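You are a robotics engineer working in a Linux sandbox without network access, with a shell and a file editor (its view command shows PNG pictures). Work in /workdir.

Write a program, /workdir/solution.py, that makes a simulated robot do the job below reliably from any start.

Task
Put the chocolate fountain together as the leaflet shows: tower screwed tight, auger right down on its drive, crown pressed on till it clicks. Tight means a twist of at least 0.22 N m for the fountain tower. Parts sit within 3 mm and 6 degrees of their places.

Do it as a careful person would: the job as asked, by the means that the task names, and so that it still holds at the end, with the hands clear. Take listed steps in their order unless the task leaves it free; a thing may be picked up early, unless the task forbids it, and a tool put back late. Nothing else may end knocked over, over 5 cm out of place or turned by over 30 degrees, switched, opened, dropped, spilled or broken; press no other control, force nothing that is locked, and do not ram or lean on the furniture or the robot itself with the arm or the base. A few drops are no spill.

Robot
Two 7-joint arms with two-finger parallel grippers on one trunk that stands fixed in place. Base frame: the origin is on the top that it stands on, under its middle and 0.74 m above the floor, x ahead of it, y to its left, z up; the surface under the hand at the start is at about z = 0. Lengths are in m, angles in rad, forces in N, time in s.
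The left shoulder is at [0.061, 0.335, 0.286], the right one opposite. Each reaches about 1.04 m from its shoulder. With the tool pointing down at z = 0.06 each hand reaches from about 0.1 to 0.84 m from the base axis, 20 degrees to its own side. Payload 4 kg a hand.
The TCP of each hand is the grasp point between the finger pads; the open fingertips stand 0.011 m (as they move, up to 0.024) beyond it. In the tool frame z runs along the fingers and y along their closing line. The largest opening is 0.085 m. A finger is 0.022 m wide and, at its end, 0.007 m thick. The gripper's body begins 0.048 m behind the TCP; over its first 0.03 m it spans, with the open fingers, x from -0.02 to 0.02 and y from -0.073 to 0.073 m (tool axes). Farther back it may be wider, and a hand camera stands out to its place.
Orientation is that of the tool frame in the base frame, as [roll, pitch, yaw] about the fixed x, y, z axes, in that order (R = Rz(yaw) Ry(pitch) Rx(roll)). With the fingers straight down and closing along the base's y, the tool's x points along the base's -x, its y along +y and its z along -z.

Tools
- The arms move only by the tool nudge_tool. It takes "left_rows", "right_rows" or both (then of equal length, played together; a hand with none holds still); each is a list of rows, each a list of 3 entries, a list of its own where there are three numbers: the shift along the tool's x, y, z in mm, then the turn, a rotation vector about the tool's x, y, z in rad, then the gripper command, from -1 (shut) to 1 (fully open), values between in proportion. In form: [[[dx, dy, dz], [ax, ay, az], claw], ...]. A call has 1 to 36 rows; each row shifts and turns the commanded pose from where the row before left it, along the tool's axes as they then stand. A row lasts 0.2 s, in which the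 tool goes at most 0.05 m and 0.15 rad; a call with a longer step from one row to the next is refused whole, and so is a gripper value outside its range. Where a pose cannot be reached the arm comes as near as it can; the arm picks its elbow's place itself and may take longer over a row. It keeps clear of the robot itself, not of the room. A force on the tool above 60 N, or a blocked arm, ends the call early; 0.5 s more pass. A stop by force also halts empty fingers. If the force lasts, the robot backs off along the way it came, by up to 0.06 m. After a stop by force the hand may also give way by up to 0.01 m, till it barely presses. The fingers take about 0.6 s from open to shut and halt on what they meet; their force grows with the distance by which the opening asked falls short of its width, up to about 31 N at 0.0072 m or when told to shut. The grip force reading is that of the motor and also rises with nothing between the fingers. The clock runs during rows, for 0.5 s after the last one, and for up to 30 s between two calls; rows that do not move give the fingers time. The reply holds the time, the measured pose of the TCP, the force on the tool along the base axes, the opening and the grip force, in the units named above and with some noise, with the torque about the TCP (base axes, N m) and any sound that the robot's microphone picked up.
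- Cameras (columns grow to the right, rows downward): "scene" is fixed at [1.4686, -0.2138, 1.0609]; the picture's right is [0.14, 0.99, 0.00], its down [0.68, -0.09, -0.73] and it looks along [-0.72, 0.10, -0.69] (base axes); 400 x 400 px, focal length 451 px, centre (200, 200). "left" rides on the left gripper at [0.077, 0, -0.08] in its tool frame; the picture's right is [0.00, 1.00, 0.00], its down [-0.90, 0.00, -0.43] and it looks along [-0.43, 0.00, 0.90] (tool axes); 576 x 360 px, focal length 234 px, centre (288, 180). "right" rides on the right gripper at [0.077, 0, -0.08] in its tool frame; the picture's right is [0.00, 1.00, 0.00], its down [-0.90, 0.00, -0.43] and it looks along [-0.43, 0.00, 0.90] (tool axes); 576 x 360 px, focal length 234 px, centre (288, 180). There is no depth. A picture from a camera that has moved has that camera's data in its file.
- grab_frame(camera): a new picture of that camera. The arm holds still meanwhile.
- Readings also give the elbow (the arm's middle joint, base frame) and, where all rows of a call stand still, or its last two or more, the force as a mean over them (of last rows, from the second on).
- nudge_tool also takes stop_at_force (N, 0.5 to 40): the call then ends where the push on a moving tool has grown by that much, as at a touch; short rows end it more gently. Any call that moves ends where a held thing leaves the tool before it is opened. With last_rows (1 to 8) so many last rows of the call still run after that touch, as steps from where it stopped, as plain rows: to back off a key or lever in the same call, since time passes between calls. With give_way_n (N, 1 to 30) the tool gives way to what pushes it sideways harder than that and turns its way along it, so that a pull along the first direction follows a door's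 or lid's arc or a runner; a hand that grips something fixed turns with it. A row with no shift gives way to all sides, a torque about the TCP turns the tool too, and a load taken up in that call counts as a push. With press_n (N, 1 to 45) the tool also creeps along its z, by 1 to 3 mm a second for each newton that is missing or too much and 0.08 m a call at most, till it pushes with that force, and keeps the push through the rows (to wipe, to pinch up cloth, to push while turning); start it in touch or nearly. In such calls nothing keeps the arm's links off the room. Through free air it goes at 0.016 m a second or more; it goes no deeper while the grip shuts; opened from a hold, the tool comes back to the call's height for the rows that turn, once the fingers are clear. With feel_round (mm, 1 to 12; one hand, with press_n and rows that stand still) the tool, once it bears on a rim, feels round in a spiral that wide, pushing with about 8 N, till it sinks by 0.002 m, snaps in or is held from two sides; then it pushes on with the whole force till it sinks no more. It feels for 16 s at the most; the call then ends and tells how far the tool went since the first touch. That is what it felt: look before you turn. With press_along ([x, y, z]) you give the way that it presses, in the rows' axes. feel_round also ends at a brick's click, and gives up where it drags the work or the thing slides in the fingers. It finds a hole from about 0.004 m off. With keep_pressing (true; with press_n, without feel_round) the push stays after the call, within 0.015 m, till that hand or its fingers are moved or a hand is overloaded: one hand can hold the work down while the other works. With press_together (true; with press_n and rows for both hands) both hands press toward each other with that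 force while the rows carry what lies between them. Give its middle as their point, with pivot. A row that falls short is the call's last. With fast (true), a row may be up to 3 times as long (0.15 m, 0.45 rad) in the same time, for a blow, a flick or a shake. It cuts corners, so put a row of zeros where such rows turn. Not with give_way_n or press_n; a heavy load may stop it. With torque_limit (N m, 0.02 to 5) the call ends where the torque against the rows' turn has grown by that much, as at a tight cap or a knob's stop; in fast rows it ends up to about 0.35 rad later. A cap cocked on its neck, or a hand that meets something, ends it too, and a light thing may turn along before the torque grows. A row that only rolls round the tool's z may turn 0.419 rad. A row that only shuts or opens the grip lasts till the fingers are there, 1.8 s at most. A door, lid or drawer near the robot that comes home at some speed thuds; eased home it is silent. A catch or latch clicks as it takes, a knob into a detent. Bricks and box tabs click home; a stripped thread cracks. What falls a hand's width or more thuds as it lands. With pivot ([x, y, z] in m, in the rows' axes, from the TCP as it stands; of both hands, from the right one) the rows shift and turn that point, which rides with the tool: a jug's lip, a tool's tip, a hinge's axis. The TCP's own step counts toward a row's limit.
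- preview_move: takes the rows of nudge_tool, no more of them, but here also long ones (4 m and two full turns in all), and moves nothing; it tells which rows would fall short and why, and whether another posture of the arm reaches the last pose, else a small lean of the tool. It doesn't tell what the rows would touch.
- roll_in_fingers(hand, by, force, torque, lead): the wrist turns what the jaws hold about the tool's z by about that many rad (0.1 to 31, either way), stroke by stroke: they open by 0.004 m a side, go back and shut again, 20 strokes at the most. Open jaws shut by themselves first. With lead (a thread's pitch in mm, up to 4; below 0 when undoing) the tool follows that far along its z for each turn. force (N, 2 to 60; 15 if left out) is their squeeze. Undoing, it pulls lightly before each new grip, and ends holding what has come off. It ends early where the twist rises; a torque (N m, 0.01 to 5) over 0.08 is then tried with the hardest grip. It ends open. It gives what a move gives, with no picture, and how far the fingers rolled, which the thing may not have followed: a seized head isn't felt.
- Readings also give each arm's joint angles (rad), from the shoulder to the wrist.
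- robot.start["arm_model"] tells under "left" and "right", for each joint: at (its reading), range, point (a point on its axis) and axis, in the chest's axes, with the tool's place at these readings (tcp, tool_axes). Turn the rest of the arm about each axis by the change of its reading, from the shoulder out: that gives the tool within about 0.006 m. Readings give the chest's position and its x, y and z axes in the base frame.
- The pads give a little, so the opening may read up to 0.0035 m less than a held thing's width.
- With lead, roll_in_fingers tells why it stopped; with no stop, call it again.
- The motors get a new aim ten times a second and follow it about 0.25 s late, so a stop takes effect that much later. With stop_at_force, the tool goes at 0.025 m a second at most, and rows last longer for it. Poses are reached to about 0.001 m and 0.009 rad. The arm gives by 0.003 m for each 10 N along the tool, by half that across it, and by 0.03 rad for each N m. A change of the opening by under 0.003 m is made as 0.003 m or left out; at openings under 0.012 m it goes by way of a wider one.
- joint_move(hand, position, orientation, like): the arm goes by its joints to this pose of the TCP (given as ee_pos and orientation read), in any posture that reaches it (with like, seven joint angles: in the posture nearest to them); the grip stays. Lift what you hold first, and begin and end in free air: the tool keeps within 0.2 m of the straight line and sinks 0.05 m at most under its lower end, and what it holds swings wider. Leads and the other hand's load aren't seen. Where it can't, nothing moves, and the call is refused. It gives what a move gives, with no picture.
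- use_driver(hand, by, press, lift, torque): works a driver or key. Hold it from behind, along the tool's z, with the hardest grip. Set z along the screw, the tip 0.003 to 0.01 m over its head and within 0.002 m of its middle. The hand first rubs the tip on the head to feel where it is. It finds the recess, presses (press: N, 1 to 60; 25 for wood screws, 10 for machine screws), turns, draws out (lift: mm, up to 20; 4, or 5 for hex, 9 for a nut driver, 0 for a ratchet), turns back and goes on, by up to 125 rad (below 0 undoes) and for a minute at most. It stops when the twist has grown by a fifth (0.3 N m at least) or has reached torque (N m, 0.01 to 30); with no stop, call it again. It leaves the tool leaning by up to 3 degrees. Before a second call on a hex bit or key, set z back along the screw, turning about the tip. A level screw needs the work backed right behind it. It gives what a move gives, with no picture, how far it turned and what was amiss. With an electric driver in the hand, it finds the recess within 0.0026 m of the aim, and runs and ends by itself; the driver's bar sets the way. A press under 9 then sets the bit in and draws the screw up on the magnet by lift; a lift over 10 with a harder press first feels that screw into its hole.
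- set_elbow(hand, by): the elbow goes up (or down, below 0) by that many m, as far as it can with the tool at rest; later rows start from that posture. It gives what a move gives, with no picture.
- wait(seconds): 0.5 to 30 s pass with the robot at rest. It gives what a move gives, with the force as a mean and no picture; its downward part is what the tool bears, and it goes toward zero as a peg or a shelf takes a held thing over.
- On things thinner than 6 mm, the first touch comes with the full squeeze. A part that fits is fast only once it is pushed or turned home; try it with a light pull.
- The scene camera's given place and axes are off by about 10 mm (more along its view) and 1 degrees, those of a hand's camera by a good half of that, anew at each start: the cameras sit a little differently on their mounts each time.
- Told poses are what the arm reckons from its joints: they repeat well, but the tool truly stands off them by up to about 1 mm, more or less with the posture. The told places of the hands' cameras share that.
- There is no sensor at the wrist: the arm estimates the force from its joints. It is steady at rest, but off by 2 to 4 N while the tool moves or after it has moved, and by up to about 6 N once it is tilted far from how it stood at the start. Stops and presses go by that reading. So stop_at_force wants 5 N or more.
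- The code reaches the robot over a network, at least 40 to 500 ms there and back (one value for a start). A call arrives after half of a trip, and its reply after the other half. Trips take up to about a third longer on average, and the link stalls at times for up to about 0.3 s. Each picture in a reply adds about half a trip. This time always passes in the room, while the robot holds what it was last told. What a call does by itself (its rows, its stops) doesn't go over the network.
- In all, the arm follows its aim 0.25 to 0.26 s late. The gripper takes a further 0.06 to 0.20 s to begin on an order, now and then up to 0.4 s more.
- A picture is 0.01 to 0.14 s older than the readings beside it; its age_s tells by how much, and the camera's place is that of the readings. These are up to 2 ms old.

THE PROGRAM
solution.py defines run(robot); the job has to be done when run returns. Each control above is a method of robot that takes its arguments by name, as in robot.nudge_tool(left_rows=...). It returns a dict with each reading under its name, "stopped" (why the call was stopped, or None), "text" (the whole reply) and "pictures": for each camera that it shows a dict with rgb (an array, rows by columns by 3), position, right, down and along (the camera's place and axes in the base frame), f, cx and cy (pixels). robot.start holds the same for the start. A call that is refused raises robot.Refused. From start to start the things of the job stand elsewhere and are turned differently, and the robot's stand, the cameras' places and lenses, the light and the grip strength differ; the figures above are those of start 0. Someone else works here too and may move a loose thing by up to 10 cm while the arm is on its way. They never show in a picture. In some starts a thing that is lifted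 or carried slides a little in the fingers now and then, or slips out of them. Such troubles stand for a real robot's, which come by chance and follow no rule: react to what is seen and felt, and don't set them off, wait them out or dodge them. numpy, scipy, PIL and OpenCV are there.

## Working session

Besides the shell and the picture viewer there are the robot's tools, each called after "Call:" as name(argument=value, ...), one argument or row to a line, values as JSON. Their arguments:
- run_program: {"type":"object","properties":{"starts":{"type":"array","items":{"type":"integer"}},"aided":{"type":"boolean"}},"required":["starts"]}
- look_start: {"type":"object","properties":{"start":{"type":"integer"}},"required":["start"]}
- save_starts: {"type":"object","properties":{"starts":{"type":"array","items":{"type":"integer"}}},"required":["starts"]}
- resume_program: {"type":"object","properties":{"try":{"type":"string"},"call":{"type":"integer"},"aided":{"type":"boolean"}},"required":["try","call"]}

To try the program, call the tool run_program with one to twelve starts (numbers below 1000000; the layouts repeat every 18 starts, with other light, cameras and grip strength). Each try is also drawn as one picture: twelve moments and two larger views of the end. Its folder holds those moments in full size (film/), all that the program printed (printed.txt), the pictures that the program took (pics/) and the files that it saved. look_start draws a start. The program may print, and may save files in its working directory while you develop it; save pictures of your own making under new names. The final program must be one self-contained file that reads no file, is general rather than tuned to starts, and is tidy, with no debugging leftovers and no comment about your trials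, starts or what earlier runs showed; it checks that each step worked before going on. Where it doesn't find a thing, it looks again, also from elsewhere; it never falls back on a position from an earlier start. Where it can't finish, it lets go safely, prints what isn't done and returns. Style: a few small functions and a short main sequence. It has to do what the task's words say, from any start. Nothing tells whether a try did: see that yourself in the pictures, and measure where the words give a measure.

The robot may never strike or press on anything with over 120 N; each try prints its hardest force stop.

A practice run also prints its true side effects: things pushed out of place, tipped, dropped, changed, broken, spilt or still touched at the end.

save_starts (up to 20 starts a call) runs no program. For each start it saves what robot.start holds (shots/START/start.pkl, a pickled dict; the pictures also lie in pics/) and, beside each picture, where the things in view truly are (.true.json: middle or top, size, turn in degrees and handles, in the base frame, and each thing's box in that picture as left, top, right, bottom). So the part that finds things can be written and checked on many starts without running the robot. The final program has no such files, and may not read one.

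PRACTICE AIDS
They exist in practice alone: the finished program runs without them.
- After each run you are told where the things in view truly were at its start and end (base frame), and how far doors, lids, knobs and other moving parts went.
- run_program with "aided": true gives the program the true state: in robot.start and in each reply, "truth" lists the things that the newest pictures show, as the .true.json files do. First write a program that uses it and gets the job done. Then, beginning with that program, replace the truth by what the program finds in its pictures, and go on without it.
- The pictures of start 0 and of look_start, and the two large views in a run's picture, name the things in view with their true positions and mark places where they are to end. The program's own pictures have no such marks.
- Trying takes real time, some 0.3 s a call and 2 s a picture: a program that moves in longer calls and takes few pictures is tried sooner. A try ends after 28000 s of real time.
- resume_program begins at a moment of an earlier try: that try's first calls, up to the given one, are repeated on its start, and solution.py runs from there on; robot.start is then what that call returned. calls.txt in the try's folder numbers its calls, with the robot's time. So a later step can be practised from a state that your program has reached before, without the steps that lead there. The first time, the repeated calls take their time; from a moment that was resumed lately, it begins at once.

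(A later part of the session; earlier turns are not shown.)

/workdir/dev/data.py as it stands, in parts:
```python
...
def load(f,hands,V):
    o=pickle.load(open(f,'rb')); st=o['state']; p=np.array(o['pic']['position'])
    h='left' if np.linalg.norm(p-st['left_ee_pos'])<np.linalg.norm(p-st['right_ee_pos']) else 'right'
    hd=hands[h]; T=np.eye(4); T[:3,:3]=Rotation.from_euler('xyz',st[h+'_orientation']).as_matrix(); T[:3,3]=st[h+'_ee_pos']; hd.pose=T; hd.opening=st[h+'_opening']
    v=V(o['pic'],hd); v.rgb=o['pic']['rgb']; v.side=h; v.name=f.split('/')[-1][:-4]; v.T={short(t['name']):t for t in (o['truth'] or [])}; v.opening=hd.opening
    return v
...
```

```bash
cd /workdir; cat src/a_vision.py src/b_parts.py
```

```text
"""Puts the chocolate fountain together, guided by the two hand cameras and by touch."""
from contextlib import suppress
from dataclasses import dataclass
from itertools import product

import cv2
import numpy as np
from scipy.optimize import least_squares
from scipy.spatial.transform import Rotation

UP = np.array([0.0, 0.0, 1.0])
DIRECTIONS = 12


# ---------------------------------------------------------------- poses (4 x 4 matrices)

def unit(v):
    return v / (np.linalg.norm(v, axis=-1, keepdims=True) + 1e-12)


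def frame(place=(0, 0, 0), turn=(0, 0, 0)):
    pose = np.eye(4)
    pose[:3, :3] = Rotation.from_rotvec(turn).as_matrix()
    pose[:3, 3] = place
    return pose


def inverse(pose):
    return np.linalg.inv(pose)


def placed(pose, points):
    return points @ pose[:3, :3].T + pose[:3, 3]


def shifted(pose, by):
    return frame(by) @ pose


def turn_of(pose):
    return Rotation.from_matrix(pose[:3, :3]).as_rotvec()


def tilt_of(pose):
    return np.degrees(np.arccos(np.clip(pose[2, 2], -1, 1)))


def distance(a, b):
    return np.linalg.norm(a[:3, 3] - b[:3, 3])


def spokes(angles):
    return np.stack([np.cos(angles), np.sin(angles), 0 * angles], axis=-1)


def grid(*axes):
    return np.stack(np.meshgrid(*axes), axis=-1).reshape(-1, len(axes))


# ---------------------------------------------------------------- shapes

class Shape:
    """A turned part, from closed (radius, height) outlines in mm.

    A helix is (radius, from, to, pitch); ribs are (number, inner radius, outer radius, width, height).
    """

    def __init__(self, *outlines, helix=None, ribs=None, tint=None):
        self.loops = [np.array(outline, float) for outline in outlines]
        self.helix, self.ribs, self.tint = helix, ribs, tint
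        self.period = 2 * np.pi if helix else 2 * np.pi / ribs[0] if ribs else 0
        self.corners = np.vstack(self.loops) / 1000
        self.sides = np.vstack([np.roll(loop, -1, 0) - loop for loop in self.loops]) / 1000
        self.sides_before = np.vstack([loop - np.roll(loop, 1, 0) for loop in self.loops]) / 1000
        self.radius, self.height = self.corners.max(0)
        self.spacing = min(0.003, np.sqrt(self.radius * (self.radius + self.height)) / 30)
        self.hull = self.swept(np.maximum(self.corners, [helix[0] / 1000 if helix else 0, 0]), 16)
        self.body = self.swept(np.vstack([self.corners + share * self.sides for share in (0.2, 0.5, 0.8)]), 3)
        self.body *= [0.8, 0.8, 1]

    @staticmethod
    def swept(profile, count):
        out = spokes(np.linspace(0, 2 * np.pi, count, endpoint=False))[:, None]
        return (out * profile[:, :1] + UP * profile[:, 1:]).reshape(-1, 3)

    def gaps(self, points):
        """The distance of each point from the part's surface."""
        offsets = np.c_[np.hypot(points[:, 0], points[:, 1]), points[:, 2]][:, None] - self.corners
        share = np.clip((offsets * self.sides).sum(2) / (self.sides ** 2).sum(1), 0, 1)
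        return np.linalg.norm(offsets - share[..., None] * self.sides, axis=2).min(1) - 0.007 * bool(self.helix)

    def rings(self, eye):
        """Points and tangents of the circles that are creases or contours."""
        counts = np.ceil(2 * np.pi * self.corners[:, 0] / self.spacing).astype(int)
        k = np.repeat(np.arange(len(counts)), counts)
        out = spokes(np.concatenate([np.linspace(0, 2 * np.pi, n, endpoint=False) for n in counts]))
        points = out * self.corners[k, :1] + UP * self.corners[k, 1:]
        sight = np.c_[-(eye - points)[:, 2], ((eye - points) * out).sum(1)]
        before, after = unit(self.sides_before[k]), unit(self.sides[k])
        keep = ((before * after).sum(1) < 0.7) | ((before * sight).sum(1) * (after * sight).sum(1) < 0)
        return points[keep], np.cross(UP, out)[keep]

    def flanks(self, eye):
        """Points and tangents of the straight contours of the cones and cylinders."""
        counts = np.round(np.abs(self.sides[:, 1]) / self.spacing).astype(int)
        k = np.tile(np.repeat(np.arange(len(counts)), counts), 2)
        share = np.tile(np.concatenate([(np.arange(n) + 0.5) / max(n, 1) for n in counts]), 2)
        (r, z), (dr, dz) = (self.corners[k] + share[:, None] * self.sides[k]).T, unit(self.sides[k]).T
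        cosine = (r - dr / dz * (z - eye[2])) / (np.hypot(eye[0], eye[1]) + 1e-9)
        side = np.repeat([1, -1], len(k) // 2)
        out = spokes(np.arctan2(eye[1], eye[0]) + side * np.arccos(np.clip(cosine, -1, 1)))
        keep = (np.abs(cosine) < 1) & (r > 0)
        return (out * r[:, None] + UP * z[:, None])[keep], (out * dr[:, None] + UP * dz[:, None])[keep]

    def flights(self, eye):
        """Points and tangents of the half of the helix that faces the eye."""
        radius, low, high, pitch = np.array(self.helix) / 1000
        z = np.arange(low, high, abs(pitch) / 32)
        out = spokes(2 * np.pi * z / pitch)
        keep = out[:, :2] @ unit(eye[:2]) > -0.3
        tangents = unit(np.cross(UP, out) * 2 * np.pi * radius + UP * pitch)
        return (out * radius + UP * z[:, None])[keep], tangents[keep]

    def rib_edges(self):
        """Points and tangents of both edges of each rib."""
        inner, outer, width, height = np.array(self.ribs[1:]) / 1000
        angle, side, r = grid(np.arange(self.ribs[0]) * self.period, [-0.5, 0.5], np.linspace(inner, outer, 7)).T
        out = spokes(angle)
        return out * r[:, None] + np.cross(UP, out) * width * side[:, None] + UP * height, out

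    def hides(self, points, eye):
        """Whether the line of sight to each point passes through one of the part's faces."""
        ray = unit(eye - points)
        start = points + 0.0015 * ray
        flat = np.abs(self.sides[:, 1]) < 1e-6
        rise = np.where(flat, 1e-5, self.sides[:, 1])
        r0 = self.corners[:, 0] + self.sides[:, 0] / rise * (start[:, 2:] - self.corners[:, 1])
        r1 = self.sides[:, 0] / rise * ray[:, 2:]
        a = (ray[:, :2] ** 2).sum(1)[:, None] - r1 ** 2 + 1e-12
        b = (start[:, :2] * ray[:, :2]).sum(1)[:, None] - r0 * r1
        c = (start[:, :2] ** 2).sum(1)[:, None] - r0 ** 2
        half = np.sqrt(np.maximum(b * b - a * c, 0)) / np.abs(a)
        far = -b / a + np.array([half, -half])
        share = (start[:, 2:] + far * ray[:, 2:] - self.corners[:, 1]) / rise
        return ((half > np.where(flat, 0, 0.001)) & (far > 0) & (share > 0) & (share < 1)).any(axis=(0, 2))

    def edges(self, eye):
        """The edges that an eye sees, all in the part's own frame."""
        found = [self.rings(eye), self.flanks(eye)] + ([self.rib_edges()] if self.ribs else [])
        if self.helix:
            steep = abs(unit(eye - UP * self.height / 2)[2]) > 0.7
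            found = [(p[keep], t[keep]) for p, t in found for keep in [p[:, 2] >= steep * self.helix[2] / 1000]]
            found.append(self.flights(eye))
        points, tangents = (np.vstack(rows) for rows in zip(*found))
        seen = ~self.hides(points, eye)
        return points[seen], tangents[seen]


# ---------------------------------------------------------------- pictures

def edge_points(rgb):
    """For each pixel: whether an edge runs through it, where exactly, and the angle of its normal."""
    lab = cv2.GaussianBlur(cv2.cvtColor(rgb.astype(np.float32) / 255, cv2.COLOR_RGB2Lab), (0, 0), 0.7)
    gx, gy = cv2.Scharr(lab, -1, 1, 0, scale=1 / 32), cv2.Scharr(lab, -1, 0, 1, scale=1 / 32)
    xx, yy, xy = (gx * gx).sum(2), (gy * gy).sum(2), (gx * gy).sum(2)
    angle = np.arctan2(cv2.GaussianBlur(2 * xy, (0, 0), 1), cv2.GaussianBlur(xx - yy, (0, 0), 1)) / 2
    slope = np.sqrt((xx + yy + np.hypot(xx - yy, 2 * xy)) / 2)
    pixels = np.dstack(np.meshgrid(np.arange(rgb.shape[1]), np.arange(rgb.shape[0]))).astype(np.float32)
    normal = np.dstack([np.cos(angle), np.sin(angle)])
    ahead, behind = (cv2.remap(slope, pixels + way * normal, None, cv2.INTER_CUBIC) for way in (1, -1))
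    bend = 2 * slope - ahead - behind
    grain = np.percentile(slope, 30)
    crest = (slope >= ahead) & (slope > behind) & (slope > 0.4 + 1.6 * grain) & (bend > 0.15 * slope)
    _, chain, sizes, _ = cv2.connectedComponentsWithStats(crest.astype(np.uint8))
    exact = pixels + normal * ((ahead - behind) / (2 * np.maximum(bend, 1e-6)))[..., None]
    return crest & (sizes[chain, cv2.CC_STAT_AREA] >= 6), exact, angle


def tints(rgb):
    """Where the picture is cream and where it is brown, measured against its own light greys."""
    level = np.log(cv2.GaussianBlur(rgb.astype(np.float32), (0, 0), 1) + 6)
    hue = level[..., :1] - level[..., 1:]
    hue -= np.median(hue[level[..., 1] >= np.percentile(level[..., 1], 70)], axis=0)
    return {"brown": hue[..., 0] > 0.12, "cream": (hue[..., 1] > 0.05) & (hue[..., 0] < 0.15)}


def fingertip(opening):
    """How far the fingertips stand beyond the TCP."""
    return np.sqrt(0.0571 ** 2 - (opening / 2 - 0.0047) ** 2) - 0.032


def finger_hulls(opening):
    """Corners of the fingers and of their links, in the tool frame."""
    tip, gap = fingertip(opening), opening / 2 + 0.0005
    pad = np.vstack([grid([-0.012, 0.012], [gap, gap + 0.014], [tip + 0.001]),
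                     grid([-0.014, 0.014], [gap, gap + 0.02], [tip - 0.04])])
    link = np.vstack([grid([-0.019, 0.019], [gap + 0.003, gap + 0.033], [tip - 0.037]),
                      grid([-0.021, 0.021], [0.008, 0.073], [-0.075])])
    return [corners * [1, side, 1] for corners in (pad, link) for side in (1, -1)]


class View:
    """A picture of a hand camera, with its edges sorted by direction."""

    def __init__(self, picture, hand):
        self.hand, self.tool = hand, hand.pose
        self.told = frame(picture["position"])
        axes = np.column_stack([picture["right"], picture["down"], picture["along"]])
        self.told[:3, :3] = Rotation.from_matrix(axes).as_matrix()
        self.focal, self.centre = picture["f"], np.array([picture["cx"], picture["cy"]]) - 0.5
        self.tints = tints(picture["rgb"])
        crest, exact, angle = edge_points(picture["rgb"])
        self.free = np.pad(np.ones(np.array(crest.shape) - 6, np.uint8), 3)
        for corners in finger_hulls(hand.opening):
            self.blank(placed(self.tool, corners))
        crest[0, 0], angle[0, 0] = True, np.nan
        self.points, self.nearest, self.answer = exact[crest], [], []
        for k in range(DIRECTIONS):
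            chosen = crest & ~(np.cos(2 * angle - 2 * np.pi * k / DIRECTIONS) < 0.76)
            gap, label = cv2.distanceTransformWithLabels(1 - chosen.astype(np.uint8), cv2.DIST_L2, 5,
                                                         labelType=cv2.DIST_LABEL_PIXEL)
            self.nearest.append(np.flatnonzero(chosen[crest]).astype(np.int32)[label - 1])
            near = np.exp(-gap ** 2 / 5)
            self.answer.append((near - cv2.blur(near, (17, 17))).astype(np.float16))
        self.nearest, self.answer = np.array(self.nearest), np.array(self.answer)

    @property
    def camera(self):
        return self.told @ self.hand.mount

    def project(self, points):
        return points[..., :2] / np.maximum(points[..., 2:], 0.01) * self.focal + self.centre

    def blank(self, corners):
        """Leaves out the part of the picture that these corners span."""
        pixels = self.project(placed(inverse(self.camera), corners))
        cv2.fillConvexPoly(self.free, cv2.convexHull(pixels.round().astype(np.int32)), 0)

    def cells(self, pixels):
        """Row and column of each place in the picture, and whether the view is free there."""
        column, row = (np.clip(pixels[..., i].round(), 0, self.free.shape[1 - i] - 1).astype(int) for i in (0, 1))
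        return row, column, self.free[row, column] > 0

    def outline(self, shape, seen):
        """Distinct edge points of a shape whose pose in the camera is `seen`, with their normals and directions."""
        points, tangents = shape.edges(inverse(seen)[:3, 3])
        local = placed(seen, points)
        cells = np.round(local[:, :2] / local[:, 2:] * placed(seen, UP * shape.height / 2)[2] / (1.4 * shape.spacing))
        distinct = np.unique(cells @ [1, 4096], return_index=True)[1]
        points, tangents = points[distinct], tangents[distinct]
        along = unit(self.project(placed(seen, points + 1e-4 * tangents)) - self.project(placed(seen, points)))
        normals = along[:, ::-1] * [1, -1]
        classes = np.round(np.arctan2(normals[:, 1], normals[:, 0]) / np.pi * DIRECTIONS).astype(int) % DIRECTIONS
        return points, normals, classes

    def match(self, shape, seen):
        """Each edge point with its normal, the nearest edge in the picture, the gap to it, and whether in view."""
        points, normals, classes = self.outline(shape, seen)
        pixels = self.project(placed(seen, points))
        row, column, free = self.cells(pixels)
        found = self.points[self.nearest[classes, row, column]]
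        across = ((pixels - found) * normals).sum(1)
        gap = np.sqrt(np.maximum(((pixels - found) ** 2).sum(1) - 0.8, across ** 2))
        return points, normals, found, np.where(free, gap, 99), free

    def colouring(self, shape, body):
        """1 where these points of the shape's body have its colour, less where they don't."""
        if shape.tint is None:
            return 1
        row, column, free = self.cells(self.project(body))
        share = (self.tints[shape.tint][row, column] & free).sum(-1) / (free.sum(-1) + 1)
        return np.minimum(1, 0.4 + 2 * share)

    def support(self, shape, pose):
        """The share of the shape's edges that the picture bears out; ribs count more, so that mere rings get little."""
        seen = inverse(self.camera) @ pose
        points, *_, gap, free = self.match(shape, seen)
        weights = 1 + 2 * (points[:, 2] == shape.ribs[-1] / 1000) if shape.ribs else np.ones(len(points))
        share = weights @ np.exp(-gap ** 2 / 1.3) / max(weights @ free, 0.6 * weights.sum(), 1)
        return share * self.colouring(shape, placed(seen, shape.body))

    def sweep(self, shape, pose, shifts):
        """A rough support for the shape at each of these shifts from a pose."""
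        back = inverse(self.camera)
        points, _, classes = self.outline(shape, back @ pose)
        every = slice(None, None, 1 + len(points) // 160)
        shifts = (shifts @ back[:3, :3].T)[:, None]
        row, column, free = self.cells(self.project(placed(back @ pose, points[every]) + shifts))
        total = (self.answer[classes[every], row, column] * free).sum(1, dtype=np.float32)
        colouring = self.colouring(shape, placed(back @ pose, shape.body) + shifts)
        return colouring * total / np.maximum(free.sum(1), 0.6 * free.shape[1] + 1)


# ---------------------------------------------------------------- fitting shapes to pictures

def fit(scene, spread, blurs=(2.5, 2, 1.5, 1.2, 1, 0.8, 0.7, 0.7)):
    """The unknowns x, each expected within its spread, for which the shapes of scene(x) lie on the pictures' edges.

    scene(x) lists (view, shape, pose of the shape in that view's camera).
    """
    x, steps = np.zeros(len(spread)), np.diag(spread) * 0.001
    for blur in blurs:
        nearby = [scene(x + step) for step in steps]
        matrix, pull = np.eye(len(x)), -x / spread
        for k, (view, shape, seen) in enumerate(scene(x)):
            points, normals, found, gap, _ = view.match(shape, seen)
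            errors = np.array([((view.project(placed(pose, points)) - found) * normals).sum(1)
                               for pose in [seen] + [other[k][2] for other in nearby]])
            slopes = (errors[1:] - errors[0]) / 0.001
            weighted = slopes / (1 + (gap / blur) ** 2 / 2) ** 3
            matrix, pull = matrix + weighted @ slopes.T, pull - weighted @ errors[0]
        x = x + np.linalg.solve(matrix, pull) * spread
    return x


def refine(views, shape, pose, spread, pivot=None):
    """Support and pose of the best fit near a pose; spread holds the shifts and turns to expect about the pivot."""
    pivot = pose @ frame(UP * shape.height / 2) if pivot is None else pivot
    offset, backs = inverse(pivot) @ pose, [inverse(view.camera) for view in views]

    def moved(x):
        return pivot @ frame(x[:3], x[3:6]) @ offset @ frame(turn=UP * x[6])

    pose = moved(fit(lambda x: [(view, shape, back @ moved(x)) for view, back in zip(views, backs)],
                     np.r_[spread, shape.period / 20 + 1e-6]))
    return np.mean([view.support(shape, pose) for view in views]), pose


def search(views, shape, poses, shifts, spread, pivot=None, keep=6, spins=6):
    """Support and pose of the best fit among these poses, each shifted by any of the shifts."""
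    spins = np.unique(np.arange(spins) * shape.period / spins)
    rough = []
    for pose in (pose @ frame(turn=UP * spin) for pose in poses for spin in spins):
        supports = sum(view.sweep(shape, pose, shifts) for view in views)
        rough.append((supports.max(), shifted(pose, shifts[supports.argmax()])))
    rough.sort(key=lambda hit: -hit[0])
    return max((refine(views, shape, pose, spread, pivot) for _, pose in rough[:keep]), key=lambda hit: hit[0])


def span(half, step):
    return np.arange(-round(half / step), round(half / step) + 1) * step


def square(half, step):
    return grid(span(half, step), span(half, step), [0])


# ---------------------------------------------------------------- the parts

DOWN = frame(turn=(np.pi, 0, 0))
LEVELS = ((0, 0.04), (0.008, 0.1))      # the table and the boards on it, each with the trust that it gets


def grip(point, lean=0, roll=0, pad=(0, 0, 0.012)):
    """The tool's pose in a part's frame, with this place on the pads at that point of the part (angles in degrees)."""
    leaning = frame(turn=(0, np.radians(lean), 0)) @ frame(turn=(np.radians(roll), 0, 0))
    return frame(point) @ DOWN @ leaning @ frame(-np.array(pad))


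@dataclass(eq=False)
class Part:
    name: str
    shape: Shape
    seat: float             # height of its foot in the finished fountain
    entry: float = 0        # height of its foot where its close fit begins
    proud: float = 0        # how far it stands above its seat before it is screwed or pressed home
    width: float = 0        # where it is gripped
    grips: tuple = ()
    rests: tuple = (0,)     # the tilts at which it can rest on a table
    enough: float = 0.5     # the support from which on it counts as found


def tier(name, dome, bore, top, seat, entry):
    (rim, _), (collar, neck) = dome[0], dome[-1]
    shape = Shape([*dome, (collar, top), (bore, top), (bore, neck - 3), (rim - 3, 0)])
    side_grip = grip((0, 0, top / 1000 - 0.007), 68, pad=(-0.009, 0, 0.013))
    return Part(name, shape, seat, entry, width=collar / 500, grips=(side_grip,))


BASE = Part("base", Shape([(0, 0), (73, 0), (75.6, 4), (75.6, 12.5), (65.9, 69.5), (64.9, 71.7), (58.3, 71.7),
                           (58.3, 72), (11.6, 72), (11.6, 88), (0, 88)]), seat=0)
BASIN = Part("basin", Shape([(12.8, 0), (58, 0), (69, 2.7), (76, 8), (85, 22.7), (92.9, 38.8), (96, 40.8), (91.9, 40.8),
                             (83.5, 23.2), (75, 9), (68.5, 4.2), (58, 1.2), (27.9, 1.2), (27.9, 4), (12.8, 4)]),
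             seat=0.072, entry=0.088, width=0.004, enough=0.42,
             grips=(grip((0, 0.0895, 0.041), roll=-18, pad=(0, 0, 0.004)),))
TOWER = Part("tower", Shape([(12.3, 0), (26.2, 0), (26.2, 57.5), (22.7, 57.5), (22.7, 95.5), (19.3, 95.5), (19.3, 128),
                             (15.7, 128), (15.7, 160), (12.3, 160)], tint="cream"),
             seat=0.076, entry=0.088, proud=0.009, width=0.0315, rests=(0, 95),
             grips=(grip((0, 0, 0.146)), *(grip((0, 0, 0.146), lean, pad=(0, 0, 0.014)) for lean in (-60, 85, -92))))
AUGER = Part("auger", Shape([(0, 0), (8.3, 0), (8.3, 14), (3.8, 14), (3.8, 148), (6, 148), (6, 168.5), (4.5, 170),
                             (0, 170)], helix=(10.5, 14, 140, 18), tint="brown"),
             seat=0.090, entry=0.236, width=0.012, enough=0.42, rests=(0, 90),
             grips=(grip((0, 0, 0.165)), *(grip((0, 0, 0.16), lean, pad=(0, 0, 0.018)) for lean in (80, -70, -90))))
TIERS = (tier("large tier", [(64.8, 0), (57.8, 10.2), (46.9, 18.7), (26.7, 24.2)], 23.2, 37, 0.112, 0.150),
         tier("medium tier", [(51.4, 0), (46.4, 8.6), (38, 16), (23, 20)], 19.8, 33, 0.153, 0.187),
         tier("small tier", [(39.3, 0), (36.3, 5.8), (29.7, 12.1), (19.6, 16.6)], 16.3, 29, 0.190, 0.222))
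CROWN = Part("crown", Shape([(17, 0), (19, 0), (18.6, 11), (23, 22), (23.8, 30), (22.2, 30), (21.5, 22), (17, 11)],
                            [(6.5, 13.6), (9.6, 13.6), (9.6, 13.7), (6.5, 13.7)], ribs=(6, 10.5, 16.5, 2.7, 13.8),
                            tint="cream"),
             seat=0.226, entry=0.249, proud=0.003, width=0.047, rests=(0, 81),
             grips=(grip((0, 0, 0.024)), *(grip((0, 0, 0.024), lean, pad=(0, 0, 0.014)) for lean in (-45, 70))))
TOWER_PITCH = 0.003
STEPS = (BASIN, TOWER, AUGER, *TIERS, CROWN)
BOSS = Shape([(0, 77), (11.6, 77), (11.6, 88), (0, 88)])
AUGER_TOP = Shape([(0, 150), (6, 150), (6, 168.5), (4.5, 170), (0, 170)])


def loops_in_place(parts):
    return [loop + [0, 1000 * part.seat] for part in parts for loop in part.shape.loops if part is not AUGER]


def lowest(part, pose):
    return placed(pose, part.shape.hull)[:, 2].min()


def highest(part, pose):
    return placed(pose, part.shape.hull)[:, 2].max()


def middle(part, pose):
    return placed(pose, UP * part.shape.height / 2)


def resting(part, spot, tilt=0, heading=0):
    """The pose of a part whose middle is over a spot and whose lowest point is level with it."""
    pose = frame(turn=UP * heading) @ frame(turn=(0, np.radians(tilt), 0))
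    return shifted(pose, spot - [*middle(part, pose)[:2], lowest(part, pose)])


def settled(views, part, support, pose):
    """The likeliest of a free fit and of the fits with the part flat on the table or on a board."""
    tilt = min(part.rests, key=lambda rest: abs(rest - tilt_of(pose)))
    spot, heading, fits = middle(part, pose), np.arctan2(pose[1, 2], pose[0, 2]), [(support, support, pose)]
    for level, trust in LEVELS:
        support, pose = search(views, part.shape, [resting(part, np.r_[spot[:2], level], tilt, heading)],
                               square(0.01, 0.001), [0.002, 0.002, 1e-5, 1e-4, 1e-4, 0.04], frame(spot), keep=3)
        fits.append((support + trust, support, pose))
    return max(fits, key=lambda found: found[0])[1:]


def scan(views, part, tilt):
    """The best fit of a part that rests anywhere on the table in view, at this tilt."""
    spots = grid(np.arange(0.03, 0.8, 0.06), span(0.42, 0.06), [0.005])
    seen = placed(inverse(views[0].camera), spots)
    spots = spots[views[0].cells(views[0].project(seen))[2] & (np.linalg.norm(seen, axis=1) < 0.58)]
    headings = np.arange(0, 2 * np.pi, min(0.3, 0.02 / part.shape.height)) if tilt else [0]
    poses = [resting(part, spot, tilt, heading) for spot, heading in product(spots, headings)]
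    if not poses:
        return 0, None
    return settled(views, part, *search(views, part.shape, poses, square(0.03, 0.003), [0.003] * 3 + [0.04] * 3,
                                        keep=10, spins=1 if tilt else 3))
```

```bash
cd /workdir; cat dev/build.sh dev/trace.py dev/drop.py dev/ev.sh dev/calls.sh dev/pk.py; ls; ls runs | tail -20
```

```text
#!/bin/sh
cd /workdir; cat src/[a-e]_*.py > solution.py; [ "$1" = final ] || cat dev/trace.py >> solution.py; [ -f dev/$1.py ] && cat dev/$1.py >> solution.py; python -c "import ast;ast.parse(open('solution.py').read())" && wc -l solution.py


# ======== dev tracer (not part of the final program)
import pickle as _pk, time as _tm, traceback as _tb
from PIL import Image as _Im
_LOG = open('log.txt', 'w', buffering=1); _S = {'T': {}, 'n': 0, 'clock': 0, 'pic': '-'}
def _l(*a): print('%4.0f' % _S['clock'], *a, file=_LOG)
def _mm(v): return '(' + ','.join('%.1f' % (1000 * x) for x in v) + ')'
def _ps(p): return 'None' if p is None else _mm(p[:3, 3]) + ' t%.1f' % tilt_of(p)
def _err(part, pose):
    t = _S['T'].get(part.name)
    if t is None or pose is None: return ''
    return ' ERR' + _mm(placed(pose, UP * t['size'][2] / 2) - t['centre']) + ' tt%d' % t['tilt']
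class _Proxy:
    def __init__(s, r): s.r = r; s.start = r.start; s.Refused = r.Refused; s.see(r.start)
    def see(s, o):
        _S['clock'] = o.get('clock', _S['clock']); t = o.get('truth') or []
        if isinstance(t, dict): t = t.get('things', [])
        for x in t:
            n = x['name'].replace('fountain ', '').replace('chocolate ', ''); old = _S['T'].get(n); _S['T'][n] = x
            if old and n != _S.get('held') and np.abs(np.array(old['centre']) - x['centre']).max() > 0.0025: _l('   MOVED', n, old['centre'], x['centre'], 't', x['tilt'])
    def __getattr__(s, name):
        def call(**k):
            o = getattr(s.r, name)(**k); _S['n'] += 1; s.see(o)
            if name == 'nudge_tool':
                h = 'left' if 'left_rows' in k else 'right'; opt = {a: b for a, b in k.items() if 'rows' not in a and a != 'press_along'}
                rel = ''
                if _S.get('held') in _S['T']:
                    t = _S['T'][_S['held']]; rel = ' rel' + str(np.round(1000 * Rotation.from_euler('xyz', o[h + '_orientation']).inv().apply(np.array(t['centre']) - o[h + '_ee_pos'])).astype(int).tolist()) + ' t%d z%.0f' % (t['tilt'], 1000 * t['foot_top_z'][0])
                _l('  #%d' % _S['n'], h[0], len(k[h + '_rows']), _mm(o[h + '_ee_pos']), 'op%.1f' % (1000 * o[h + '_opening']), 'q7=%.1f' % o[h + '_joint angles'][6], 'el%.2f' % o[h + '_elbow'][2], ('F%s Tz%.2f' % (o[h + '_contact_force'], o[h + '_torque'][2])) if opt else '', opt or '', rel, ('STOP ' + o['stopped'][:120]) if o['stopped'] else '', o.get('heard', ''))
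            if name == 'preview_move' and 'every row is in reach' not in o['text']: _l('  #%d preview' % _S['n'], list(k)[0][0], o['text'][:150].replace('\n', ' '))
            if name == 'grab_frame': _S['frame'] = o
            return o
        return call
def _wrap(owner, name, show):
    f = getattr(owner, name) if owner else globals()[name]
    def g(*a, **k):
        t = _tm.process_time()
        try: r = f(*a, **k)
        except Trouble as e: _l('TROUBLE in', name, e); raise
        m = show(r, *a)
        if m: _l(name, m, '[%.1fs]' % (_tm.process_time() - t))
        return r
    setattr(owner, name, g) if owner else globals().__setitem__(name, g)
def _look(v, hand):
    _S['pic'] = n = 'p%03d' % _S['n']; o = _S['frame']; _Im.fromarray(o['pictures'][hand.side]['rgb']).save(n + '.png')
    _pk.dump({'pic': dict(o['pictures'][hand.side]), 'T': dict(_S['T']), 'side': hand.side, 'pose': hand.pose, 'opening': hand.opening, 'mount': hand.mount, 'held': hand.held, 'part': hand.part and hand.part.name}, open(n + '.pkl', 'wb')); return n
_wrap(Hand, 'look', _look)
def _fing(r, hand, o):
    if o > 0: _S['held'] = None
_wrap(Hand, 'fingers', _fing); _wrap(Hand, 'close_on', lambda r, h, p: _S.__setitem__('held', p.name))
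_search = search
def search(*a, **k):
    r = _search(*a, **k); _S['sup'] = _S.get('sup', '')[-10:] + ' %.2f' % r[0]; return r
_wrap(None, 'scan', lambda r, v, p, t: r[0] > 0.3 and '%s %.2f %s%s' % (p.name, r[0], _ps(r[1]), _err(p, r[1])))
_wrap(Bench, 'track_fountain', lambda r, b, v: 'moved %.1f %s%s%s' % (1000 * r, _mm(b.axis[:2, 3]), _err(BASE, b.axis), _S['sup']))
_wrap(None, 'spot_base', lambda r, *a: '%.2f %s' % (r[0], _ps(r[1])))
_wrap(None, 'fit_mount', lambda r, h, views, s: '%s %s %s%s %s' % (h.side, _mm(h.mount[:3, 3]), _mm(turn_of(h.mount)), _err(BASE, r), ['%.2f' % v.support(BASE.shape, r) for v in views]))
_wrap(None, 'choose_grip', lambda r, b, p, pose: '%s %s lean %.0f x-head %.0f' % (p.name, r[0].side, lean_of(r[1]), np.degrees(np.arctan2(r[1][1, 0], r[1][0, 0]))))
_wrap(None, 'close_look', lambda r, h, p, pose: _ps(r) + _err(p, r) + _S['sup'])
_wrap(None, 'measure_held', lambda r, h: _mm(h.held[:3, 3]) + ' ax' + _mm(h.held[:3, 2] / 10) + _err(h.part, h.pose @ h.held) + _S['sup'])
_wrap(None, 'lower', lambda r, b, h, p: '%s %s' % (r, _ps(h.pose @ h.held)))
_wrap(None, 'inspect', lambda r, b, h, p: p.name + ' ' + _ps(r) + _err(p, r) + _S['sup'])
_wrap(None, 'install', lambda r, b, p: p.name + ' DONE ' + str(_S['T'].get(p.name, {}).get('foot_top_z')))
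for _n in ('take', 'put', 'put_back'): _wrap(None, _n, lambda *a: None)
_run = run
def run(robot):
    try: _run(_Proxy(robot))
    except Exception: _l(_tb.format_exc()); print(_tb.format_exc()[-400:])
# dev: lets parts fall on purpose, to practise the recovery
_DROP = {'tower': 0.5, 'auger': 0.1, 'crown': 1.2}
_carry = carry
def carry(bench, hand, part):
    tilt = _DROP.pop(part.name, None) if lean_of(hand.pose) < 10 else None
    if tilt is not None:
        rng = np.random.default_rng(int(1e5 * abs(bench.axis[0, 3])) + len(part.name))
        way = unit((bench.axis[:3, 3] - hand.pose[:3, 3]) * [1, 1, 0])
        hand.go(shifted(hand.pose, 0.04 * UP))
        goal = shifted(hand.pose, way * rng.uniform(0.0, 0.05)) @ frame(turn=(0, -tilt * 0.8, 0))
        if part is TOWER: goal = shifted(hand.pose, way * 0.03) @ frame(turn=tilt * spokes(rng.uniform(0, 6.28)))
        if hand.reaches(goal): hand.go(goal)
        hand.claw = 1.0; _part, hand.part = hand.part, None; hand.spin(0); hand.spin(0); _S['held'] = None
        _l('DROPPED', part.name); raise Trouble('dropped on purpose')
    return _carry(bench, hand, part)
#!/bin/sh
# ev.sh run [from to]: events without calls, looks and notes
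awk -v a=${2:-0} -v b=${3:-99999} '$1>=a && $1<=b' /workdir/runs/$1/log.txt | grep -v "^ *[0-9]* *#\| look p\| scan \|spot_base" | sed -e 's/ \[[0-9.]*s\]//' | cut -c1-170
#!/bin/sh
awk -v a=${2:-0} -v b=${3:-99999} '$1>=a && $1<=b' /workdir/runs/$1/log.txt | sed -e 's/ \[[0-9.]*s\]//' -e 's/(\(left\|right\) hand): the//' -e 's/; the comm.*//' -e 's/stopped in //' -e "s/'//g" -e 's/  */ /g' | cut -c1-${4:-210}
import sys,pickle,glob,types; sys.path.insert(0,'dev')
src=''.join(open(f).read() for f in sorted(glob.glob('/workdir/src/[a-e]_*.py'))); exec(src)
from data import overlay,zoom,save
P={p.name:p for p in (BASE,*STEPS)}
def pk(f):
    o=pickle.load(open(f,'rb')); h=types.SimpleNamespace(pose=o['pose'],opening=o['opening'],mount=o['mount'],held=o['held'],part=P.get(o['part']),side=o['side'])
    v=View(o['pic'],h); v.rgb=o['pic']['rgb']; v.T=o['T']; v.name=f.split('/')[-1][:-4]; h.look=lambda: pk(f); return v
def mm(v): return '('+','.join('%.1f'%(1000*x) for x in v)+')'
def err(v,part,pose):
    t=v.T[part.name]; return mm(placed(pose,UP*t['size'][2]/2)-t['centre'])+' t%.1f/%d'%(tilt_of(pose),t['tilt'])
def true_pose(v,part):
    t=v.T[part.name]; return frame(np.array(t['centre'])-UP*t['size'][2]/2)
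dev
pics
runs
shots
solution.py
src
start0
v
011_start1
011_start10
011_start2
011_start5
011_start7
012_start0
012_start2
013_start0
013_start2
014_start0
015_start20
015_start28
015_start32
015_start33
015_start4
015_start5
016_start13
016_start17
016_start4
016_start8
```

```bash
cd /workdir; ls runs/016_start8 | head; head -c 5000 runs/016_start8/log.txt; echo; head -c 3000 runs/016_start17/log.txt
```

```text
calls.txt
film
film.png
log.txt
pics
printed.txt
solution.py
   3   #1 r 12 (372.5,-52.2,338.3) op85.3 q7=0.1 el0.69     
   6   #2 l 12 (386.3,250.2,316.2) op85.3 q7=0.5 el0.70     
  10   #3 r 15 (379.2,-459.8,420.9) op85.3 q7=0.1 el0.71     
  10   #4 preview l left hand would fall short: row 2, 3, 4 (row 2: joint 1 at its end (1 is at the shoulder); short by 0.168 m and 0.017 rad; another posture of the arm 
  10   #5 preview l left hand would fall short: row 2, 3, 4 (row 2: joint 1 at its end (1 is at the shoulder); short by 0.11 m and 0.035 rad; another posture of the arm r
  10   #6 preview l left hand would fall short: row 2, 3, 4 (row 2: joint 1 at its end (1 is at the shoulder); short by 0.161 m and 0.017 rad; another posture of the arm 
  10   #7 preview l left hand would fall short: row 2, 3, 4 (row 2: joint 1 at its end (1 is at the shoulder); short by 0.102 m and 0.017 rad; another posture of the arm 
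  10   #8 preview l left hand would fall short: row 2, 3, 4 (row 2: joint 1 at its end (1 is at the shoulder); short by 0.18 m and 0.052 rad; another posture of the arm r
  10   #9 preview l left hand would fall short: row 2, 3, 4 (row 2: joint 1 at its end (1 is at the shoulder); short by 0.123 m and 0.087 rad; another posture of the arm 
  10   #10 preview l left hand would fall short: row 2, 3, 4 (row 2: joint 1 at its end (1 is at the shoulder); short by 0.226 m and 0.0 rad; another posture of the arm re
  10   #11 preview l left hand would fall short: row 2, 3, 4 (row 2: joint 1 at its end (1 is at the shoulder); short by 0.221 m and 0.035 rad; another posture of the arm 
  10   #12 preview l left hand would fall short: row 2, 3, 4 (row 2: joint 1 at its end (1 is at the shoulder); short by 0.052 m and 0.035 rad; another posture of the arm 
  10   #13 preview l left hand would fall short: row 2, 3, 4 (row 2: joint 1 at its end (1 is at the shoulder); short by 0.16 m and 0.07 rad; another posture of the arm re
  10   #14 preview l left hand would fall short: row 2, 3, 4 (row 2: joint 1 at its end (1 is at the shoulder); short by 0.238 m and 0.035 rad; another posture of the arm 
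  10   #15 preview l left hand would fall short: row 2, 3 (row 2: joint 1 at its end (1 is at the shoulder); short by 0.042 m and 0.017 rad; another posture of the arm rea
  10   #16 preview l left hand would fall short: row 2, 3, 4 (row 2: joint 1 at its end (1 is at the shoulder); short by 0.1 m and 0.017 rad; another posture of the arm re
  10   #17 preview l left hand would fall short: row 2, 3, 4 (row 2: joint 1 at its end (1 is at the shoulder); short by 0.069 m and 0.07 rad; another posture of the arm r
  10   #18 preview l left hand would fall short: row 2, 3, 4 (row 2: joint 1 at its end (1 is at the shoulder); short by 0.2 m and 0.087 rad; another posture of the arm re
  10   #19 preview l left hand would fall short: row 2, 3, 4 (row 2: joint 1 at its end (1 is at the shoulder); short by 0.146 m and 0.105 rad; another posture of the arm 
  10   #20 preview l left hand would fall short: row 2, 3, 4 (row 2: joint 1 at its end (1 is at the shoulder); short by 0.22 m and 0.087 rad; another posture of the arm r
  10   #21 preview l left hand would fall short: row 2, 3, 4 (row 2: joint 1 at its end (1 is at the shoulder); short by 0.285 m and 0.035 rad; another posture of the arm 
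  10   #22 preview l left hand would fall short: row 2, 3 (row 2: joint 1 at its end (1 is at the shoulder); short by 0.038 m and 0.0 rad; another posture of the arm reach
  10   #23 preview l left hand would fall short: row 2, 3, 4 (row 2: joint 1 at its end (1 is at the shoulder); short by 0.28 m and 0.087 rad; another posture of the arm r
  10   #24 preview l left hand would fall short: row 2, 3, 4 (row 2: joint 1 at its end (1 is at the shoulder); short by 0.255 m and 0.07 rad; another posture of the arm r
  10   #25 preview l left hand would fall short: row 2, 3, 4 (row 2: joint 1 at its end (1 is at the shoulder); short by 0.092 m and 0.105 rad; another posture of the arm 
  10   #26 preview l left hand would fall short: row 2, 3, 4 (row 2: joint 1 at its end (1 is at the shoulder); short by 0.295 m and 0.0 rad; another posture of the arm re
  10   #27 preview l left hand would fall short: row 2, 3, 4 (row 2: joint 1 at its end (1 is at the shoulder); short by 0.28 m and 0.122 rad; another posture of the arm r
  10   #28 preview l left hand would fall short: row 2, 3, 4 (row 2: joint 1 at its end (1 is at the shoulder); short by 0.311 m and 0.035 rad; no clear posture reaches th
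  16   #29 l 14 (380.0,461.0,419.2) op85.3 q7=0.0 el0.71     

   3   #1 r 13 (362.6,-100.9,342.5) op85.3 q7=0.1 el0.70     
   7   #2 l 12 (432.1,329.9,314.2) op85.3 q7=0.6 el0.69     
  10   #3 r 12 (381.7,-459.7,421.8) op85.3 q7=0.0 el0.70     
  10   #4 preview l left hand would fall short: row 2, 3, 4 (row 2: joint 1 at its end (1 is at the shoulder); short by 0.173 m and 0.017 rad; another posture of the arm 
  10   #5 preview l left hand would fall short: row 2, 3, 4 (row 2: joint 1 at its end (1 is at the shoulder); short by 0.113 m and 0.035 rad; another posture of the arm 
  10   #6 preview l left hand would fall short: row 2, 3, 4 (row 2: joint 1 at its end (1 is at the shoulder); short by 0.166 m and 0.017 rad; another posture of the arm 
  10   #7 preview l left hand would fall short: row 2, 3, 4 (row 2: joint 1 at its end (1 is at the shoulder); short by 0.105 m and 0.0 rad; another posture of the arm re
  10   #8 preview l left hand would fall short: row 2, 3, 4 (row 2: joint 1 at its end (1 is at the shoulder); short by 0.184 m and 0.052 rad; another posture of the arm 
  10   #9 preview l left hand would fall short: row 2, 3, 4 (row 2: joint 1 at its end (1 is at the shoulder); short by 0.126 m and 0.07 rad; another posture of the arm r
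  10   #10 preview l left hand would fall short: row 2, 3, 4 (row 2: joint 1 at its end (1 is at the shoulder); short by 0.231 m and 0.017 rad; another posture of the arm 
  10   #11 preview l left hand would fall short: row 2, 3, 4 (row 2: joint 1 at its end (1 is at the shoulder); short by 0.226 m and 0.07 rad; another posture of the arm r
  10   #12 preview l left hand would fall short: row 2, 3, 4 (row 2: joint 1 at its end (1 is at the shoulder); short by 0.054 m and 0.035 rad; another posture of the arm 
  10   #13 preview l left hand would fall short: row 2, 3, 4 (row 2: joint 1 at its end (1 is at the shoulder); short by 0.166 m and 0.052 rad; another posture of the arm 
  10   #14 preview l left hand would fall short: row 2, 3, 4 (row 2: joint 1 at its end (1 is at the shoulder); short by 0.243 m and 0.017 rad; another posture of the arm 
  10   #15 preview l left hand would fall short: row 2, 3 (row 2: joint 1 at its end (1 is at the shoulder); short by 0.045 m and 0.017 rad; another posture of the arm rea
  10   #16 preview l left hand would fall short: row 2, 3, 4 (row 2: joint 1 at its end (1 is at the shoulder); short by 0.104 m and 0.017 rad; another posture of the arm 
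  10   #17 preview l left hand would fall short: row 2, 3, 4 (row 2: joint 1 at its end (1 is at the shoulder); short by 0.07 m and 0.052 rad; another posture of the arm r
  10   #18 preview l left hand would fall short: row 2, 3, 4 (row 2: joint 1 at its end (1 is at the shoulder); short by 0.202 m and 0.07 rad; another posture of the arm r
  10   #19 preview l left hand would fall short: row 2, 3, 4 (row 2: joint 1 at its end (1 is at the shoulder); short by 0.147 m and 0.087 rad; another posture of the arm 
  10   #20 preview l left hand would fall short: row 2, 3, 4 (row 2: 
```

```bash
cd /workdir; head -c 1500 runs/016_start8/calls.txt; echo; ls shots | head -30; python - <<'E'
import pickle,glob,numpy as np
np.set_printoptions(precision=2,suppress=True,linewidth=200)
for i in range(18):
    try: s=pickle.load(open(f'shots/{i}/start.pkl','rb'))
    except Exception as e: print(i,e); continue
    print(i,np.array(s['left_ee_pos']),np.array(s['left_joint angles']),np.array(s['right_ee_pos']),np.array(s['right_joint angles']))
for side in ('left','right'):
    m=s['arm_model'][side]; print(m)
E
```

```text
1 3.0 s nudge_tool
2 6.0 s nudge_tool
3 9.6 s nudge_tool
4 9.8 s preview_move
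5 9.9 s preview_move
6 10.0 s preview_move
7 10.1 s preview_move
8 10.3 s preview_move
9 10.4 s preview_move
10 10.5 s preview_move
11 10.7 s preview_move
12 10.8 s preview_move
13 11.0 s preview_move
14 11.1 s preview_move
15 11.2 s preview_move
16 11.3 s preview_move
17 11.4 s preview_move
18 11.6 s preview_move
19 11.7 s preview_move
20 11.8 s preview_move
21 12.0 s preview_move
22 12.1 s preview_move
23 12.2 s preview_move
24 12.4 s preview_move
25 12.5 s preview_move
26 12.6 s preview_move
27 12.8 s preview_move
28 12.9 s preview_move
29 16.3 s nudge_tool

0
1
10
11
12
13
14
15
16
17
2
3
4
5
6
7
8
9
0 [0.41 0.22 0.36] [ 0.14  0.13 -0.21  1.54  0.03  1.47  2.79] [ 0.44 -0.13  0.32] [-0.01  0.37 -0.71  1.45  0.24  1.41  2.43]
1 [0.46 0.29 0.36] [-0.74  0.49 -1.35  1.42  0.48  1.6   2.57] [ 0.44 -0.12  0.3 ] [ 0.06  0.4  -0.65  1.48  0.24  1.35  2.41]
2 [0.47 0.27 0.28] [-0.55  0.47 -1.04  1.59  0.41  1.32  2.6 ] [ 0.43 -0.17  0.3 ] [-0.11  0.31 -0.69  1.59  0.2   1.32  2.53]
3 [0.5 0.3 0.3] [-0.68  0.82 -1.56  1.45  0.82  1.65  2.35] [ 0.43 -0.16  0.28] [-0.08  0.36 -0.71  1.61  0.24  1.26  2.47]
4 [0.52 0.31 0.29] [-0.65  0.73 -1.35  1.43  0.71  1.53  2.48] [ 0.45 -0.07  0.37] [ 0.37  0.4  -0.33  1.19  0.13  1.57  2.46]
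5 [0.37 0.28 0.37] [ 1.82 -0.31  1.3   1.68  0.29  1.55  2.6 ] [ 0.44 -0.13  0.33] [ 0.    0.36 -0.7   1.42  0.23  1.45  2.44]
6 [0.48 0.26 0.31] [-0.62  0.65 -1.41  1.49  0.65  1.53  2.36] [ 0.36 -0.12  0.38] [ 0.26  0.15 -0.43  1.48  0.06  1.52  2.46]
7 [0.39 0.24 0.32] [-0.7   0.24 -1.18  1.69  0.23  1.36  2.62] [ 0.45 -0.11  0.28] [ 0.13  0.42 -0.58  1.5   0.24  1.28  2.4 ]
8 [0.39 0.25 0.32] [ 2.19 -0.55  1.38  1.78  0.54  1.48  2.25] [ 0.37 -0.05  0.34] [ 0.63  0.26 -0.12  1.45  0.03  1.43  2.39]
9 [0.42 0.35 0.35] [-1.03  0.56 -1.63  1.56  0.56  1.61  2.56] [ 0.37 -0.05  0.34] [ 0.62  0.27 -0.15  1.44  0.04  1.44  2.38]
10 [0.41 0.47 0.29] [ 0.15  0.2   0.65  1.73 -0.12  1.26 -2.62] [ 0.38 -0.01  0.3 ] [ 0.77  0.34 -0.02  1.47  0.01  1.33  2.36]
11 [0.41 0.48 0.31] [ 0.43  0.25  1.07  1.69 -0.23  1.33 -2.47] [ 0.38 -0.03  0.36] [ 0.78  0.3   0.01  1.34 -0.01  1.5   2.38]
12 [0.37 0.28 0.38] [ 1.75 -0.25  1.3   1.67  0.24  1.54  2.68] [ 0.37 -0.04  0.31] [ 0.66  0.29 -0.11  1.49  0.03  1.36  2.37]
13 [0.42 0.18 0.33] [ 0.02  0.23 -0.47  1.54  0.1   1.39  2.65] [ 0.43 -0.17  0.29] [-0.2   0.34 -0.82  1.63  0.26  1.29  2.48]
14 [0.46 0.37 0.27] [ 0.42  0.28  0.7   1.7  -0.19  1.23 -2.82] [ 0.36 -0.09  0.35] [ 0.46  0.19 -0.26  1.5   0.05  1.45  2.43]
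15 [0.44 0.31 0.33] [-0.85  0.49 -1.38  1.56  0.48  1.49  2.59] [ 0.37 -0.05  0.32] [ 0.6   0.28 -0.16  1.49  0.04  1.38  2.37]
16 [0.39 0.24 0.36] [-0.78  0.61 -1.77  1.59  0.59  1.67  2.17] [ 0.45 -0.07  0.37] [ 0.42  0.41 -0.28  1.16  0.11  1.58  2.47]
17 [0.43 0.33 0.31] [ 2.16 -0.79  1.3   1.69  0.76  1.68  2.28] [ 0.36 -0.1   0.34] [ 0.33  0.19 -0.39  1.55  0.07  1.42  2.42]
{'at': [2.15862, -0.78941, 1.30446, 1.68651, 0.75922, 1.67499, 2.28289], 'range': [[-3.05433, 3.05433], [-2.19911, 2.19911], [-3.05433, 3.05433], [0.03491, 2.53073], [-3.05433, 3.05433], [-2.04204, 2.04204], [-3.05433, 3.05433]], 'point': [[0.06, 0.33, -0.1283], [0.0645, 0.327, 0.0], [0.1526, 0.4478, 0.1482], [0.2316, 0.5694, 0.3007], [0.3633, 0.4098, 0.3268], [0.432, 0.3299, 0.3379], [0.4318, 0.3298, 0.1704]], 'axis': [[0.0, 0.0, -1.0], [0.8322, -0.5545, 0.0], [0.3936, 0.5908, 0.7043], [0.5958, 0.4195, -0.6849], [0.6499, -0.7528, 0.1042], [0.757, 0.6534, -0.0003], [-0.0001, -0.0004, -1.0]], 'slides': [False, False, False, False, False, False, False], 'tcp': [0.4318, 0.3297, 0.0284], 'tool_axes': [[-1.0, 0.0001, 0.0001], [0.0001, 1.0, -0.0004], [-0.0001, -0.0004, -1.0]]}
{'at': [0.33231, 0.18727, -0.38519, 1.5502, 0.07086, 1.41895, 2.41938], 'range': [[-3.05433, 3.05433], [-2.19911, 2.19911], [-3.05433, 3.05433], [0.03491, 2.53073], [-3.05433, 3.05433], [-2.04204, 2.04204], [-3.05433, 3.05433]], 'point': [[0.06, -0.33, -0.1283], [0.0618, -0.3351, 0.0], [0.1008, -0.3283, 0.2067], [0.1337, -0.3107, 0.4139], [0.2841, -0.1698, 0.3826], [0.3626, -0.1004, 0.3665], [0.3623, -0.1004, 0.199]], 'axis': [[0.0, 0.0, 1.0], [-0.3262, 0.9453, 0.0], [-0.1759, -0.0607, -0.9825], [-0.6513, 0.7556, 0.0699], [-0.7416, -0.6533, 0.1523], [-0.661, 0.7504, -0.0001], [0.0007, 0.0007, 1.0]], 'slides': [False, False, False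, False, False, False, False], 'tcp': [0.3622, -0.1005, 0.057], 'tool_axes': [[-1.0, 0.0, 0.0007], [0.0, 1.0, -0.0007], [-0.0007, -0.0007, -1.0]]}
```

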